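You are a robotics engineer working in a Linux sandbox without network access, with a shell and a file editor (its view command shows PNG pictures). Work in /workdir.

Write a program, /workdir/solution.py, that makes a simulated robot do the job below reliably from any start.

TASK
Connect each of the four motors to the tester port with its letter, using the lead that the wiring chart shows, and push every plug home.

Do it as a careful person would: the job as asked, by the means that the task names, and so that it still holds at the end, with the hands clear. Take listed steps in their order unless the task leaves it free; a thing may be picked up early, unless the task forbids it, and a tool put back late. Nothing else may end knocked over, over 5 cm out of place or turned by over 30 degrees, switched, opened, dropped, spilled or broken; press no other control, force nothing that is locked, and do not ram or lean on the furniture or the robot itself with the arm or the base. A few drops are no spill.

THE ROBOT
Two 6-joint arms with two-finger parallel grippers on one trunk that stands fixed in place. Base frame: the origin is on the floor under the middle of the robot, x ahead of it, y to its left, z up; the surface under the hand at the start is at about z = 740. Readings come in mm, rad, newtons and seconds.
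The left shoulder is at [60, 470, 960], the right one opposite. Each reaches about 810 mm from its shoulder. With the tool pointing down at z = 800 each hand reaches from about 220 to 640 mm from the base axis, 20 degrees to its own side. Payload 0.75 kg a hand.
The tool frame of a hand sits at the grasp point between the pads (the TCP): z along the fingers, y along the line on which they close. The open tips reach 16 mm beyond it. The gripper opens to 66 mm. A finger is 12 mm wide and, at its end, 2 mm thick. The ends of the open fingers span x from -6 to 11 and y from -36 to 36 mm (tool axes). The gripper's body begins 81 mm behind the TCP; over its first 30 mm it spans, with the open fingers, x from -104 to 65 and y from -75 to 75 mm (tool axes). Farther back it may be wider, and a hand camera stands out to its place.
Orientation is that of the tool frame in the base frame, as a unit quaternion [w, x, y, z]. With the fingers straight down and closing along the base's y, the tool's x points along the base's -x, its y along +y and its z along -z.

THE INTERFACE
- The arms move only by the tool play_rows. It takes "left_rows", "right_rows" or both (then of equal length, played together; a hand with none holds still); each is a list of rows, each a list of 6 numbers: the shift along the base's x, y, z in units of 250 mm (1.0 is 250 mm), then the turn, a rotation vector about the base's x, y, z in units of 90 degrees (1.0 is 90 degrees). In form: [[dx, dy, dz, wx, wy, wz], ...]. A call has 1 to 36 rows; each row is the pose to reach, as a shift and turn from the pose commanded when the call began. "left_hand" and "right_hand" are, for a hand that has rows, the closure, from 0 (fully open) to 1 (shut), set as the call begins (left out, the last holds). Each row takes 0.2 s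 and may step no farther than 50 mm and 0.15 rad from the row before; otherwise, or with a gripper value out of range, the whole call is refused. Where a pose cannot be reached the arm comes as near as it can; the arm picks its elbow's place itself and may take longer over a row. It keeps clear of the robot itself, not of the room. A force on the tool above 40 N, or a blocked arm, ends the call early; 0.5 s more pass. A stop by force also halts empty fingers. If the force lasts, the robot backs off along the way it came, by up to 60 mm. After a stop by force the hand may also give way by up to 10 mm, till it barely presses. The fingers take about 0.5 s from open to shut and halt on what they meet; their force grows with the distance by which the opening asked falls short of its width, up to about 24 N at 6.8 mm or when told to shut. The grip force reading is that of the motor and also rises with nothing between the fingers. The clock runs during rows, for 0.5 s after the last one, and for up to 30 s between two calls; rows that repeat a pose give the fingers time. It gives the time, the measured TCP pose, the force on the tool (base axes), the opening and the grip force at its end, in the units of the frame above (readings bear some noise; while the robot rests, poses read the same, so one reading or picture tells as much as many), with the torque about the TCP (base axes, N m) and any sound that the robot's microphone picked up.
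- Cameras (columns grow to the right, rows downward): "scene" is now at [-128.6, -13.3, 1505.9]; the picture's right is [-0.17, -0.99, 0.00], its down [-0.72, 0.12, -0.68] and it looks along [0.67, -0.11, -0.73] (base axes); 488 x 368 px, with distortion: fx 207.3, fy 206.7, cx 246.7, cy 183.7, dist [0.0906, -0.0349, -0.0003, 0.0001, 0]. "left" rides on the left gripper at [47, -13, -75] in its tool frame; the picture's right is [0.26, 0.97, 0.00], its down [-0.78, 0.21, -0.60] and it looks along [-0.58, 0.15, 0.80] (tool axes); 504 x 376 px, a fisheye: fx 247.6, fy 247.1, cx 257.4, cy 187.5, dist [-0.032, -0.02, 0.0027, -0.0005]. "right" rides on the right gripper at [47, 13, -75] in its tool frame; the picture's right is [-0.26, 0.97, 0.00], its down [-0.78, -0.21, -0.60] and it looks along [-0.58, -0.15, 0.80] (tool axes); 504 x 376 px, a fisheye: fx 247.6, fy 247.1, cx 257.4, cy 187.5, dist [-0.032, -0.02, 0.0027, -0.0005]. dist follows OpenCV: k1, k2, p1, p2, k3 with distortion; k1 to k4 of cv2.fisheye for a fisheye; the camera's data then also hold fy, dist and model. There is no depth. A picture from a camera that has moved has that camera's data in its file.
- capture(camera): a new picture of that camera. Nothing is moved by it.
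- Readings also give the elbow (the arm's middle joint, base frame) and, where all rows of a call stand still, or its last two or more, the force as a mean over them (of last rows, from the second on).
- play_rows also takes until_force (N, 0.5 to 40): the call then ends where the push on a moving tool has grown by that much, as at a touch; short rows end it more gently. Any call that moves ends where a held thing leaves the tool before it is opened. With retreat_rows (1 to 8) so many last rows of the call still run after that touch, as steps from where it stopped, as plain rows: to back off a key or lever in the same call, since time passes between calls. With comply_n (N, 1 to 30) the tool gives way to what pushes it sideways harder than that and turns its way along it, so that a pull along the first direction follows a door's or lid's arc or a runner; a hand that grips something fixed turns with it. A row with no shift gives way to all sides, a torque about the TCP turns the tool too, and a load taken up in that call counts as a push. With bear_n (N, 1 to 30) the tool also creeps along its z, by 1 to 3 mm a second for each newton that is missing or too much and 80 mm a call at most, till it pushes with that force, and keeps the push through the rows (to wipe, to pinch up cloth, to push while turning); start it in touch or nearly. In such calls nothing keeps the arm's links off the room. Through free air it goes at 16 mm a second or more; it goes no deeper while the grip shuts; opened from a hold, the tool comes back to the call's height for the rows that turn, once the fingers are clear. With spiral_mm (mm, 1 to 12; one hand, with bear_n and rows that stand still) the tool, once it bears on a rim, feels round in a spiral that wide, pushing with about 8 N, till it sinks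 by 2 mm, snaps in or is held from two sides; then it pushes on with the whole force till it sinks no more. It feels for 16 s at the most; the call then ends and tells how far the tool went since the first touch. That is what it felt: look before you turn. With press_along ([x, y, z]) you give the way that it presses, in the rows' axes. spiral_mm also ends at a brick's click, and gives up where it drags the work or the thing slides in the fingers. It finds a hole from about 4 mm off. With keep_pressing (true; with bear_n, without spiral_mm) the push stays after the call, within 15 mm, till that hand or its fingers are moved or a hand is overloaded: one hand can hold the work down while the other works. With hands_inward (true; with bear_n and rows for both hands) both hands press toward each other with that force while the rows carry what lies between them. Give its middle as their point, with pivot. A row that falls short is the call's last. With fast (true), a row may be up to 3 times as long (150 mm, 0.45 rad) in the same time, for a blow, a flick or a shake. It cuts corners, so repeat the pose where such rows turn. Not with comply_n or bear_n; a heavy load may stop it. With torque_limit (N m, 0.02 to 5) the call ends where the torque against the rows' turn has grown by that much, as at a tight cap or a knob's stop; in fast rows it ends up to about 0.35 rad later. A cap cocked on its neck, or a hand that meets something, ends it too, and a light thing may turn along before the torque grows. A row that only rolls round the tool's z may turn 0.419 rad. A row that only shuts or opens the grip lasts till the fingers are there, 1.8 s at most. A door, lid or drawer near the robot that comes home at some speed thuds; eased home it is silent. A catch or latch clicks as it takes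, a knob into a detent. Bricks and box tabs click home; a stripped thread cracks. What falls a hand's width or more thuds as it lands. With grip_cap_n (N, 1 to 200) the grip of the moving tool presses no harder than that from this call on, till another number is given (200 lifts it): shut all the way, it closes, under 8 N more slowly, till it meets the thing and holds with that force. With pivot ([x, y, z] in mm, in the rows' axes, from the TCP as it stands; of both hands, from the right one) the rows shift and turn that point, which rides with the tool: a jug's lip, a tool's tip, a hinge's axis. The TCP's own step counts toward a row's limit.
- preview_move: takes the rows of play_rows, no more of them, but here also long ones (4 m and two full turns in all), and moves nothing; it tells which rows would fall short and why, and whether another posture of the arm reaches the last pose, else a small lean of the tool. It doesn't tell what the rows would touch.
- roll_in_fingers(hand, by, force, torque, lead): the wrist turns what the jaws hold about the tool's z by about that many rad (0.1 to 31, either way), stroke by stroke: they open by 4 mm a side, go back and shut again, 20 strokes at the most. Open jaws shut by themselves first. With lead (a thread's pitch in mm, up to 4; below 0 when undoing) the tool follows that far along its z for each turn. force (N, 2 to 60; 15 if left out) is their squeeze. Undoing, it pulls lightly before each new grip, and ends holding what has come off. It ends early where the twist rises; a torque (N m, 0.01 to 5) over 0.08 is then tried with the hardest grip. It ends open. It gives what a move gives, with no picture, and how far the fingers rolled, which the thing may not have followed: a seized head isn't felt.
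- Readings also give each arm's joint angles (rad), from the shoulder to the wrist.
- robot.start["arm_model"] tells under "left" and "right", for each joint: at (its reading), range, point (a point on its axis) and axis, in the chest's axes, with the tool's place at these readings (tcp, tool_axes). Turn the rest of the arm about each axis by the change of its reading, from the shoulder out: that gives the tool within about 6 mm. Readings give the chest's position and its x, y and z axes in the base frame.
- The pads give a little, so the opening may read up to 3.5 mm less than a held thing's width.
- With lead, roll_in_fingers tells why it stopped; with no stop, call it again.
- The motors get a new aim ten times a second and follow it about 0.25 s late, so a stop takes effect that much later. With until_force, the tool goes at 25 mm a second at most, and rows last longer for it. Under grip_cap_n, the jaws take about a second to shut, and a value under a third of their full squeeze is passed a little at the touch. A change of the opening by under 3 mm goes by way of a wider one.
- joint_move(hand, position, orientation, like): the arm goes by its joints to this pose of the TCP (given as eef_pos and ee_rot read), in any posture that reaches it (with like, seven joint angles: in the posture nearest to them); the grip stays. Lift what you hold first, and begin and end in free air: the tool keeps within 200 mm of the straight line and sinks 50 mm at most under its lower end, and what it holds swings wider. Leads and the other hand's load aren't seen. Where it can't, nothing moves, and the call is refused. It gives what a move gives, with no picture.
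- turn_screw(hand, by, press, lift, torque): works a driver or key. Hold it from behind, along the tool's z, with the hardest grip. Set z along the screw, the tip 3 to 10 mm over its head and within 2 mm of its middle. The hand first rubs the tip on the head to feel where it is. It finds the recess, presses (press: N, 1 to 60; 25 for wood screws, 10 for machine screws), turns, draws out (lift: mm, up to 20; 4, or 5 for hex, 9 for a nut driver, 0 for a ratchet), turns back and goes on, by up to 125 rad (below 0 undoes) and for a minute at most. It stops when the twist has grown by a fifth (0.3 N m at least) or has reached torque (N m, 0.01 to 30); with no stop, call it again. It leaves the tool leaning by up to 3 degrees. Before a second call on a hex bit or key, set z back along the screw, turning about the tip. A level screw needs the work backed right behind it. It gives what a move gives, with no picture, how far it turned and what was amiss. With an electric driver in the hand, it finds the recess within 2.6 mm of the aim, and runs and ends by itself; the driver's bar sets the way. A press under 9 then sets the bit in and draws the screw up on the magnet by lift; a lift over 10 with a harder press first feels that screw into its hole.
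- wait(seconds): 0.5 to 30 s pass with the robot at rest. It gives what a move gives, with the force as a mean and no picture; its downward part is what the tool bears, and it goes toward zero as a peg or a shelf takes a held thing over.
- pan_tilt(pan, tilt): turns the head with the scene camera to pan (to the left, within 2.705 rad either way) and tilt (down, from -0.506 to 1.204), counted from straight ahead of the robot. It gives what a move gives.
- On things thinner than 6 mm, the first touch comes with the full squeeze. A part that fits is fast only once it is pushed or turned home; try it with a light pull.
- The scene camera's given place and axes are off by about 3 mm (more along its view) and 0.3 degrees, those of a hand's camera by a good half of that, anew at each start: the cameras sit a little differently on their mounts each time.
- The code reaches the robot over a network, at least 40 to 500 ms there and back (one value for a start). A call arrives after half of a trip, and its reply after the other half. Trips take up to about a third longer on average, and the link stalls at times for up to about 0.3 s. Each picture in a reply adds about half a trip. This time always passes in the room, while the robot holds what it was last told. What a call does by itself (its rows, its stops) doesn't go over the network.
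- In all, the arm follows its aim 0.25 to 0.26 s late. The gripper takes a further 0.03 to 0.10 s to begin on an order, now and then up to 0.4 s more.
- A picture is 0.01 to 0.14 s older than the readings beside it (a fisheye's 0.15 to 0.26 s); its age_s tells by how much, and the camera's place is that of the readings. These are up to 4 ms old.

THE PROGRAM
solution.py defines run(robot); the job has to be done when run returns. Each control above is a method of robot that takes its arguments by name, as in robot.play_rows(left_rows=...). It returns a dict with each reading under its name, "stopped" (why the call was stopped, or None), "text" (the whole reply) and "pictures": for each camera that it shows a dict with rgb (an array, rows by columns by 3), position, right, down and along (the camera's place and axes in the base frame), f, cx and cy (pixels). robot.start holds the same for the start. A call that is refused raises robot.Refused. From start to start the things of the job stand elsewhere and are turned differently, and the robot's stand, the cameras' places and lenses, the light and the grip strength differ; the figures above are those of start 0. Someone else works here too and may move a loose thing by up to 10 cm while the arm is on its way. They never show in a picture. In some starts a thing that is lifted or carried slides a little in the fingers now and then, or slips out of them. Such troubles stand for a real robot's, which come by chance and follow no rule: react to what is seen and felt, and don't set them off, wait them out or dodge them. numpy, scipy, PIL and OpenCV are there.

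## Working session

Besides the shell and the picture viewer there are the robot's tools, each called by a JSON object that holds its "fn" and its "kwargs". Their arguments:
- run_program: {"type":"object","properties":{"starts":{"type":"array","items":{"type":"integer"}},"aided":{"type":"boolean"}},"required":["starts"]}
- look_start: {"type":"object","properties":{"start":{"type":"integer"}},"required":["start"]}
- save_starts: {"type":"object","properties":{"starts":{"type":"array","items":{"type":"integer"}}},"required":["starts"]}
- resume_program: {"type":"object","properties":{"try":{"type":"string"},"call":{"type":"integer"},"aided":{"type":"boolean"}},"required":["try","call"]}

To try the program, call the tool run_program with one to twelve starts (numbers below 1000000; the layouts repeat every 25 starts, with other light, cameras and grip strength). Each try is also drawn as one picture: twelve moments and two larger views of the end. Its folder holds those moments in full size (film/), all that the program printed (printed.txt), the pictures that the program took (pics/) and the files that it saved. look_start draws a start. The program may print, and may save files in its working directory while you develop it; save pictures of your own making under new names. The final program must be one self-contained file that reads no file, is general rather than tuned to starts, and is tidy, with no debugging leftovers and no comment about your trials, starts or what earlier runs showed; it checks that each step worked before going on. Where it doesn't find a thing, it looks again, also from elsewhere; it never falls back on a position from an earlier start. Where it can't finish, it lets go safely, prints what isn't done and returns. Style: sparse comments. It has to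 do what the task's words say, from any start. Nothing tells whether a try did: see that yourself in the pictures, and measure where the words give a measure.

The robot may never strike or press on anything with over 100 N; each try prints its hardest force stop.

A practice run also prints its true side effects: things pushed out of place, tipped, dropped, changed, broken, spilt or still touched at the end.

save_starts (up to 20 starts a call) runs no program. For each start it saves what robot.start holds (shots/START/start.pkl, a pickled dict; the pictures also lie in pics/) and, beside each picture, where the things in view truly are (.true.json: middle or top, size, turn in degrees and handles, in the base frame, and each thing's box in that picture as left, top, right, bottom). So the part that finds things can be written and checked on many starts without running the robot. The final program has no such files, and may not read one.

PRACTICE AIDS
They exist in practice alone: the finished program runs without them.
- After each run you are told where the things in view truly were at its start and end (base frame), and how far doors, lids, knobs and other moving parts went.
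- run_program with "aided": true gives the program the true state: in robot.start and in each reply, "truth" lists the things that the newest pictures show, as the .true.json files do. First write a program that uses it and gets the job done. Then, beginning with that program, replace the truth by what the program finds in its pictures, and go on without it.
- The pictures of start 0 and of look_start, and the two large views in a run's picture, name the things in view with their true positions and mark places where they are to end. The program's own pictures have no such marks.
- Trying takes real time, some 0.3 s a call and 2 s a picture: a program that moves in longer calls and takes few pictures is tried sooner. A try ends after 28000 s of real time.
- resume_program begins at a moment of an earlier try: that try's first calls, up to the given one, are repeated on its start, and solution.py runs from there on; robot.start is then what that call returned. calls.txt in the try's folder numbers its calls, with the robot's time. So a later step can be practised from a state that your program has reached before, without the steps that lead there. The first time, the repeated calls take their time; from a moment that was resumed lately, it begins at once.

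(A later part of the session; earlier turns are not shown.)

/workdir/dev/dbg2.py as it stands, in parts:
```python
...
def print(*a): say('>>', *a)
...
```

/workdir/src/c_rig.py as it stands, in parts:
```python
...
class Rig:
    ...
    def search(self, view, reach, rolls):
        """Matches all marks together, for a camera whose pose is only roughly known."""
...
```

```bash
cd /workdir; cat > dev/sm.py <<'E'
import re,sys,glob
# compact story of each try
for pat in sys.argv[1:]:
  for d in sorted(glob.glob(f'/workdir/runs/{pat}*'),key=lambda d:int(d.split('start')[1])):
    out=[]
    for l in open(d+'/trace.txt'):
        m=re.match(r'\[(\d+) (\d+)s\] (.*)',l)
        if not m:
            if 'Error' in l: out.append(l.strip())
            continue
        n,t,x=m.groups(); x=x.strip()
        if x.startswith('STEP'):
            k=re.match(r'STEP (\w)\w+ (\w*) *\[.*?\] (\w)\w+ \(.*?\) (\w+ ?\w?)',x)
            out.append(f"\n  {n}:{k[1]}{k[3].upper()} {k[2]}{'move' if k[4].startswith('None') else k[4]}")
        elif 'since the first touch' in x: out.append('+' if 'snap' in x else 'MISS')
        elif x.startswith('>>') and 'home in' not in x and 'chart' not in x: out.append(f'<{n} {x[3:110]}>')
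        elif x.startswith('!') and 'preview' not in x and 'out of reach' not in x: out.append(f'!{n} {x[2:90]}')
        elif x.startswith('END'): out.append(f'\n  END {t}s')
    s=' '.join(out); s=re.sub(r'(\+|move) \n ',r'\1',s)
    print(d.split('/')[-1],s)
E
python3 dev/sm.py 024
```

```text
024_start0 
  26:yR motor E MISS MISS MISS + 91:gR CABLEmove 105:gL motor Y + 133:rL motor X + 156:bR motor Z MISS MISS + 203:rL port X + 238:yR port E <240 yellow lead: another lead lies against its plug> 
  246:gL port Y + 276:yL move !288 play_rows ['heard: pop'] !289 play_rows ['heard: pop'] 
  297:yL move <299 yellow lead: another lead lies against its plug> 
  305:yL move <307 yellow lead: another lead lies against its plug> 
  313:yR CABLEmove 335:yR move <339 yellow lead: another lead lies against its plug> 
  345:yR move <347 yellow lead: another lead lies against its plug> 
  353:bL move 370:yR CABLEmove !377 play_rows ['stopped in row 1 (right hand): the force on the tool passed its limit at 40  <377 yellow lead: the fingers closed to 19.8 mm> 
  384:bR move <386 blue lead: another lead lies against its plug> 
  392:yR CABLEmove 406:yR CABLEmove 420:yR move 436:yR port E <439 yellow lead: another lead lies against its plug> 
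  446:yR move <449 yellow lead: another lead lies against its plug> 
  456:yR move !461 play_rows ['stopped in row 1 (right hand): the force on the tool passed its limit at 40  
  471:yR CABLEmove 485:yR port E <487 yellow lead: another lead lies against its plug> 
  493:yR move 507:yR port E <509 yellow lead: another lead lies against its plug> 
  515:yR move 529:yR port E + 560:bR move <565 blue lead: the fingers closed to 19.5 mm> 
  571:bR move <576 blue lead: the fingers closed to 19.5 mm> 
  582:bR CABLEmove <584 blue lead: it is no longer where it was seen> 
  590:bR move <595 blue lead: the fingers closed to 19.5 mm> 
  601:bR move <606 blue lead: the fingers closed to 19.5 mm> 
  612:bR move <631 blue lead: the fingers closed to 19.5 mm> 
  638:bR move <644 blue lead: the fingers closed to 19.5 mm> 
  651:bR move <659 blue lead: it cannot be taken as it lies> 
  665:bR move 679:bR move <684 blue lead: the fingers closed to 18.9 mm> 
  690:bR move <695 blue lead: the fingers closed to 18.9 mm> 
  701:bR move <706 blue lead: the fingers closed to 18.9 mm> 
  712:bR move <717 blue lead: the fingers closed to 18.9 mm> 
  723:bR move <730 blue lead: the fingers closed to 18.9 mm> 
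  736:bR move <741 blue lead: the fingers closed to 18.9 mm> 
  747:bR CABLEmove !754 play_rows ['heard: pop, pop'] 
  END 1589s
024_start1 
  26:gL move <29 green lead: it cannot be taken as it lies> 
  36:gR move 50:gL move <53 green lead: it cannot be taken as it lies> 
  60:yR move <63 yellow lead: it cannot be taken as it lies> 
  70:bL move <73 blue lead: another lead lies against its plug> 
  80:gL move <83 green lead: it cannot be taken as it lies> 
  90:yR move 105:bR motor Z + 136:bL move <139 blue lead: another lead lies against its plug> 
  146:yR motor E + 179:bL move 197:gL move !208 play_rows ['stopped in row 4 (left hand): the force on the tool passed its limit at 44 N <208 green lead: stopped in row 4 (left hand): the force on the tool passed its limit at 44 N (the readings are > 
  216:rL motor X + 247:yL port E + 279:bL port Z <289 blue lead: the fingers closed to 11.0 mm> 
  295:rL port X <297 red lead: it cannot be taken as it lies> 
  303:gL CABLEmove !313 play_rows ['heard: pop'] 
  321:gL CABLEmove 335:rL move <340 red lead: the fingers closed to 11.0 mm> 
  346:gL motor Y + 371:rL move <373 red lead: it cannot be taken as it lies> 
  379:rL move <381 red lead: it cannot be taken as it lies> 
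  387:rL CABLEmove 401:rL port X <408 red lead: the fingers closed to 8.7 mm> 
  415:rL move <420 red lead: the fingers closed to 11.0 mm> 
  426:rL CABLEmove 440:rL port X <445 red lead: another lead lies against its plug> 
  452:rL move <458 red lead: the fingers closed to 11.0 mm> 
  465:rL CABLEmove 484:bR move <486 blue lead: it cannot be taken as it lies> 
  492:bR move <494 blue lead: it cannot be taken as it lies> 
  500:rL CABLEmove 522:bL move <529 blue lead: the fingers closed to 11.0 mm> 
  535:gL port Y <537 green lead: another lead lies against its plug> 
  543:rL CABLEmove 560:rL CABLEmove 577:rL move 593:rL port X <606 red lead: the plug has shifted too far in the fingers> 
  615:rL CABLEmove 629:rL port X MISS <653 red lead: the plug has shifted too far in the fingers> 
  662:rL move 680:rL move 694:rL move 708:rL port X <710 red lead: another lead lies against its plug> 
  716:rL move END 1700s
024_start3 
  28:gL move <34 green lead: the fingers closed to 0.0 mm> 
  41:rR move 57:rL motor X <60 red lead: it cannot be taken as it lies> 
  67:gR move 81:gL move <83 green lead: it cannot be taken as it lies> 
  89:gL move <91 green lead: it cannot be taken as it lies> 
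  97:yR motor E + 134:rL move <136 red lead: it cannot be taken as it lies> 
  154:gL move 170:gL motor Y + 212:yR port E + 247:rL move <249 red lead: another lead lies against its plug> 
  267:bR CABLEmove 285:bR motor Z + 308:bR port Z + 336:rL CABLEmove 351:rL motor X <353 red lead: another lead lies against its plug> 
  359:rL move 373:rL motor X <375 red lead: another lead lies against its plug> 
  381:rL move 403:rL motor X <409 red lead: it cannot be taken as it lies> 
  415:rL move 429:rL motor X + 460:rL port X + 487:gL port Y <495 green lead: the plug has shifted too far in the fingers> 
  504:gL port Y <511 green lead: the fingers closed to 10.9 mm> 
  517:gR move <522 green lead: the fingers closed to 10.9 mm> 
  528:gR CABLEmove <530 green lead: it is no longer where it was seen> 
  536:gR move <543 green lead: the fingers closed to 10.9 mm> 
  549:gR move <556 green lead: the fingers closed to 10.9 mm> 
  562:gL CABLEmove 579:gL port Y <584 green lead: the fingers closed to 10.9 mm> 
  590:gL move <601 green lead: the fingers closed to 10.9 mm> 
  607:gL move <612 green lead: the fingers closed to 10.9 mm> 
  618:gL move <623 green lead: the fingers closed to 10.9 mm> 
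  629:gL move <634 green lead: the fingers closed to 10.9 mm> 
  640:gL move <647 green lead: the fingers closed to 10.9 mm> 
  653:gL move <658 green lead: the fingers closed to 10.9 mm> 
  664:gL move <673 green lead: the fingers closed to 10.9 mm> 
  679:gL CABLEmove 699:gL port Y <704 green lead: the fingers closed to 19.0 mm> 
  710:gL move <715 green lead: the fingers closed to 10.9 mm> 
  721:gL CABLEmove 737:gL port Y <743 green lead: the fingers closed to 18.7 mm> 
  750:gL move <757 green lead: the fingers closed to 18.7 mm> 
  END 1596s
024_start4 
  26:gR move 44:yL move <47 yellow lead: another lead lies against its plug> 
  54:yR motor E + 85:yL move 100:rL motor X + 127:gL motor Y + 152:yL move <155 yellow lead: another lead lies against its plug> 
  168:yL move <170 yellow lead: another lead lies against its plug> 
  189:yL CABLEmove !201 play_rows ['heard: pop'] 
  221:yL CABLEmove 250:bR CABLEmove 266:bR motor Z MISS MISS MISS MISS <334 blue lead: the plug did not go into motor Z> 
  343:bR motor Z + 367:rR move 383:yL move 397:rL port X + 421:gR move <423 green lead: it cannot be taken as it lies> 
  429:gR move <431 green lead: it cannot be taken as it lies> 
  437:gR move <439 green lead: it cannot be taken as it lies> 
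  445:yR port E <454 yellow lead: the fingers closed to 19.4 mm> 
  460:yL move <466 yellow lead: the fingers closed to 19.4 mm> 
  473:bR port Z <475 blue lead: another lead lies against its plug> 
  481:yR CABLEmove 495:yR port E <500 yellow lead: the fingers closed to 19.4 mm> 
  506:yR move <515 yellow lead: the fingers closed to 19.0 mm> 
  521:bR port Z + 553:gL CABLEmove 567:gL move <569 green lead: another lead lies against its plug> 
  575:gL move <577 green lead: another lead lies against its plug> 
  583:gL move 599:gL port Y + 630:yR CABLEmove 644:yR port E + END 1368s
024_start5 
  26:gL move 43:gL motor Y + 73:yR motor E MISS + 108:rL motor X + 139:bR motor Z MISS + 178:yR port E <180 yellow lead: another lead lies against its plug> 
  186:rL port X + 214:yL move 232:gL port Y + 265:yL move 281:yL move 295:yL move 309:yR move 323:yR move 339:yR move 355:yR move 369:yR move 383:yR move 397:yR move 411:yR move 425:yR move 449:yR move 463:yR port E + 490:bL move 504:bR port Z + END 1254s
024_start6 
  28:gL move <34 green lead: the fingers closed to 0.0 mm> 
  41:rR move 57:yL move <62 yellow lead: the fingers closed to 0.0 mm> 
  68:yR move 84:yL move 100:rL move <103 red lead: another lead lies against its plug> 
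  110:gR move 130:rL move 146:rL motor X + 177:gR move <179 green lead: it is no longer where it was seen> 
  185:bR motor Z + 210:yR move 224:yL move <227 yellow lead: another lead lies against its plug> 
  234:yL move <237 yellow lead: another lead lies against its plug> 
  244:yR motor E MISS + 279:gR move <281 green lead: another lead lies against its plug> 
  287:gR move <289 green lead: it is no longer where it was seen> 
  295:rL port X + 325:yL CABLEmove 343:yR move <346 yellow lead: it is no longer where it was seen> 
  353:gR move <355 green lead: it is no longer where it was seen> 
  361:gL motor Y <366 green lead: another lead lies against its plug> 
  373:yR move <376 yellow lead: it is no longer where it was seen> 
  383:yR move <386 yellow lead: it is no longer where it was seen> 
  393:gR move <395 green lead: it is no longer where it was seen> 
  401:yR move <404 yellow lead: it is no longer where it was seen> 
  411:yR move <414 yellow lead: it is no longer where it was seen> 
  421:gL motor Y <426 green lead: another lead lies against its plug> 
  433:bL move <436 blue lead: it cannot be taken as it lies> 
  443:gR move <445 green lead: it cannot be taken as it lies> 
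  451:gL motor Y <456 green lead: another lead lies against its plug> 
  463:yR move <466 yellow lead: it is no longer where it was seen> 
  473:gR move <475 green lead: it is no longer where it was seen> 
  481:bL move <486 blue lead: it cannot be taken as it lies> 
  493:gL motor Y <503 green lead: the fingers closed to 19.2 mm> !506 play_rows ['heard: pop'] 
  510:yL CABLEmove 525:yR CABLEmove 541:yR move 557:yR port E + 585:bR CABLEmove 601:gR move 617:gR move 631:gL motor Y + 658:bR port Z + 688:gR port Y + END 1820s
024_start7 
  26:gL move 41:gL motor Y <44 green lead: another lead lies against its plug> 
  51:rL motor X + 80:bR motor Z MISS + 121:gL move 141:gR move 159:yR motor E + 190:gR move <193 green lead: another lead lies against its plug> 
  200:gL motor Y <202 green lead: it cannot be taken as it lies> 
  208:yR port E <210 yellow lead: another lead lies against its plug> 
  216:rR port X <219 red lead: another lead lies against its plug> 
  226:gL move <228 green lead: it cannot be taken as it lies> 
  234:gR move 250:yL move <253 yellow lead: another lead lies against its plug> 
  260:gL move <262 green lead: it cannot be taken as it lies> 
  268:yL CABLEmove !280 play_rows ['stopped in row 1 (left hand): the force on the tool passed its limit at 40 N <280 yellow lead: the fingers closed to 10.0 mm> 
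  288:yL CABLEmove 303:yL move <305 yellow lead: another lead lies against its plug> 
  311:bL move <314 blue lead: another lead lies against its plug> 
  321:gR port Y + 354:gR move <356 green lead: another lead lies against its plug> 
  362:yR port E <364 yellow lead: another lead lies against its plug> 
  370:gR move <372 green lead: another lead lies against its plug> 
  378:yL move <381 yellow lead: another lead lies against its plug> 
  388:rR move 404:rL port X <406 red lead: another lead lies against its plug> 
  412:rR move <415 red lead: another lead lies against its plug> 
  422:yL CABLEmove 438:yR move 452:yR port E + 481:rR port X <484 red lead: another lead lies against its plug> 
  491:bR move 507:gR move <509 green lead: it is no longer where it was seen> 
  515:gR move <517 green lead: it is no longer where it was seen> 
  523:bR port Z + 548:rR move 563:gR move <568 green lead: the fingers closed to 10.7 mm> 
  574:rR port X <584 red lead: the plug has shifted too far in the fingers> 
  593:gR move <595 green lead: another lead lies against its plug> 
  601:rR port X <612 red lead: the plug has shifted too far in the fingers> 
  621:gR move <626 green lead: the fingers closed to 10.7 mm> 
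  632:rR move 647:rL move 666:gL motor Y <669 green lead: another lead lies against its plug> 
  676:gL move <682 green lead: the fingers closed to 18.1 mm> 
  END 1613s
024_start8 
  26:gL move 42:yL CABLEmove 58:gL motor Y + 88:gR move <90 green lead: it is no longer where it was seen> 
  96:bR motor Z MISS <119 blue lead: the plug has shifted too far in the fingers> 
  127:bR motor Z + 151:rL motor X + 180:yL move 194:yR motor E + 226:yL move 242:yR port E + 268:bL move 282:bL port Z + 315:rR move 329:rR move 343:rL move 361:rL port X + 391:gL port Y MISS + END 921s
```

```bash
cd /workdir; cat > dev/t21.py <<'E'
import re,sys,glob,numpy as np
np.set_printoptions(suppress=True,precision=1,linewidth=200)
R={}
for d in sorted(sum((glob.glob(f'runs/{p}*') for p in sys.argv[1:]),[])):
    for l in open(d+'/trace.txt'):
        if 'STEP' in l:
            m=re.search(r'(left|right) \((\d+).*\) (motor|port) (\w)',l); key=m and (m[3],m[1],m[4]); tilt=m and m[2]; hist=[]
        if 'approach' in l: ap=re.search(r'approach \[(.*?)\]',l)[1].split(',')
        if 'first touch' in l: hist.append(('+' if 'snap' in l else '-')+f'{len(ap)}/{ap[-1].strip()}'+re.search(r'touch: (\[.*?\])',l)[1].replace(' ',''))
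        if 'NOSE' in l: nose=np.array(re.search(r'\[([^\[]*)\]$',l.strip())[1].split(),float)
        if 'SEATED' in l:
            se=np.array(re.search(r'\[([^\[]*)\] \d+$',l.strip())[1].split(),float)
            R.setdefault(key,[]).append((d.split('start')[1],tilt,nose,se,hist))
for k in sorted(R):
    a=np.array([np.r_[r[2],r[3]] for r in R[k]]); print(k,len(a),'nose',np.median(a,0)[:3],a.std(0)[:3],'seated',np.median(a,0)[3:],'first ok',sum(len(r[4])==1 for r in R[k]))
    for r in R[k]:
        if len(r[4])>1 or k[:2]==('motor','right'): print('     ',r[0],r[1],r[2],r[3],*r[4])
E
python3 dev/t21.py 024
```

```text
Traceback (most recent call last):
  File "/workdir/dev/t21.py", line 8, in <module>
    if 'approach' in l: ap=re.search(r'approach \[(.*?)\]',l)[1].split(',')
                           ~~~~~~~~~~~~~~~~~~~~~~~~~~~~~~~~~~^^^
TypeError: 'NoneType' object is not subscriptable
```

```bash
cd /workdir; sed -i "s/if 'approach' in l/if 'approach [' in l/" dev/t21.py; python3 dev/t21.py 024
```

```text
('motor', 'left', 'X') 8 nose [ 6.2 -0.5  0.1] [1.1 0.8 0.4] seated [ 0.2 -0.4  0.8  0.6  0.8 -0.3] first ok 8
('motor', 'left', 'Y') 7 nose [ 6.4 -0.2 -0.1] [1.  0.3 0.3] seated [-0.2 -0.3  0.7  0.4  0.9 -0.3] first ok 7
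('motor', 'right', 'E') 8 nose [ 6.7 -0.1 -0.4] [0.8 0.5 0.6] seated [-0.1  0.   0.5 -0.4  0.6  1.1] first ok 5
      0 35 [ 7.3 -1.  -0.9] [ 0.7 -0.9 -0.6  0.9 -2.5  2. ] -5/0.8[1.1,-0.6,2.6] -5/0.4[0.7,0.2,-3.2] -1/0.0[1.5,-1.3,1.0] +2/0.2[8.6,-1.9,2.0]
      1 35 [ 7.6  0.6 -0.7] [-0.4 -0.2  1.  -1.   1.7  1.1] +5/0.3[9.2,-3.1,1.8]
      3 35 [ 6.3 -0.2 -0.1] [-0.4  0.1  0.9 -0.4  1.   0.3] +5/1.1[7.5,-0.8,1.1]
      4 35 [ 6.8  0.1 -0.1] [ 0.8 -0.2  0.5 -0.4  1.9  1.3] +5/1.2[7.5,-1.1,1.4]
      5 35 [ 6.5 -0.2 -0.3] [ 0.1 -0.   0.2 -0.2 -1.4  0.6] -3/0.2[0.7,-0.1,-0.5] +1/0.4[7.3,-1.2,0.2]
      6 35 [ 8.6  0.1 -1.7] [-0.2  0.2  0.9 -0.5  2.   1. ] -2/0.4[0.3,0.2,-4.2] +2/0.4[8.1,-1.2,1.3]
      7 35 [6.  0.3 0.3] [ 0.5  0.1  0.4 -0.2  0.2  0.6] +5/1.1[7.2,-0.6,0.7]
      8 35 [ 6.  -0.4 -0.5] [-0.8 -0.  -0.  -0.6 -3.9  1.3] +5/0.5[6.8,-1.0,0.7]
('motor', 'right', 'Z') 8 nose [ 6.8  0.1 -0.1] [1.2 0.8 0.2] seated [-0.5 -0.1  0.6 -0.8  0.9 -0.2] first ok 5
      0 35 [ 8.9 -1.7 -0.1] [ 0.1 -0.3  0.6 -0.8  3.3 -1.1] -5/0.8[0.8,-0.1,-1.0] -1/0.4[1.6,-0.3,-2.8] +1/0.2[7.4,-1.0,0.3]
      1 35 [ 4.9  1.3 -0.1] [-1.1 -0.1  0.6 -0.6 -0.9  0.5] +4/0.1[6.4,-0.2,0.6]
      3 20 [6.3 0.1 0.3] [-0.4  0.1  0.8 -0.9  2.2  0. ] +1/0.3[7.6,-0.9,0.9]
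      4 14 [ 6.2 -0.1  0. ] [-0.5 -0.1  1.3 -0.8  3.2  1. ] +2/0.1[7.6,-1.2,1.0]
      5 35 [ 7.2  0.  -0.3] [-0.5 -0.2  0.6 -0.1  0.4 -0.9] -5/0.6[1.0,-0.2,-1.9] +1/0.4[7.1,-0.8,0.5]
      6 35 [ 8.4  0.2 -0.3] [ 0.7  0.1  0.4 -1.8  1.1 -0.4] +2/0.3[7.4,-1.1,0.5]
      7 35 [ 6.  -0.   0.3] [ 0.1 -0.4  0.4  0.7  0.4  0.9] -2/0.3[0.3,-0.1,-1.9] +5/0.9[7.6,-0.8,0.9]
      8 35 [ 7.2  0.4 -0.2] [-1.5 -0.1  1.3 -1.8  0.7 -4.1] +2/0.4[7.5,-0.9,0.4]
('port', 'left', 'E') 1 nose [ 4.7  2.2 -3.4] [0. 0. 0.] seated [-1.5  1.3 -0.7  1.3 -6.9 -0.4] first ok 1
('port', 'left', 'X') 6 nose [ 6.7  1.1 -0.5] [0.5 0.7 0.7] seated [-0.3  1.1  0.2  0.5  1.5  1.1] first ok 6
('port', 'left', 'Y') 4 nose [ 7.7  0.8 -0.4] [0.4 0.3 1.3] seated [-0.2  0.8  0.3  0.2  0.8  1.5] first ok 3
      8 36 [ 7.7  0.8 -0.2] [ 0.1  0.4 -0.4 -0.1 -0.8  1.1] -3/0.4[-0.1,1.4,-5.4] +4/0.3[-0.9,1.3,-7.3]
('port', 'left', 'Z') 1 nose [ 6.   1.6 -0.6] [0. 0. 0.] seated [-0.9  1.1 -0.3  0.8 -3.2 -1. ] first ok 1
('port', 'right', 'E') 7 nose [ 6.2 -0.6 -0.8] [2.  0.6 0.5] seated [-0.5 -0.8  0.3 -1.   1.4 -0.8] first ok 7
('port', 'right', 'Y') 2 nose [ 7.1 -0.4 -0.1] [0.9 0.7 0.6] seated [-0.8 -0.5  0.5  0.1  1.9 -0.1] first ok 2
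('port', 'right', 'Z') 5 nose [ 6.4 -0.7 -0.7] [0.9 0.7 0.2] seated [ 0.3 -1.  -0.2 -0.2 -0.1 -0.5] first ok 5
```

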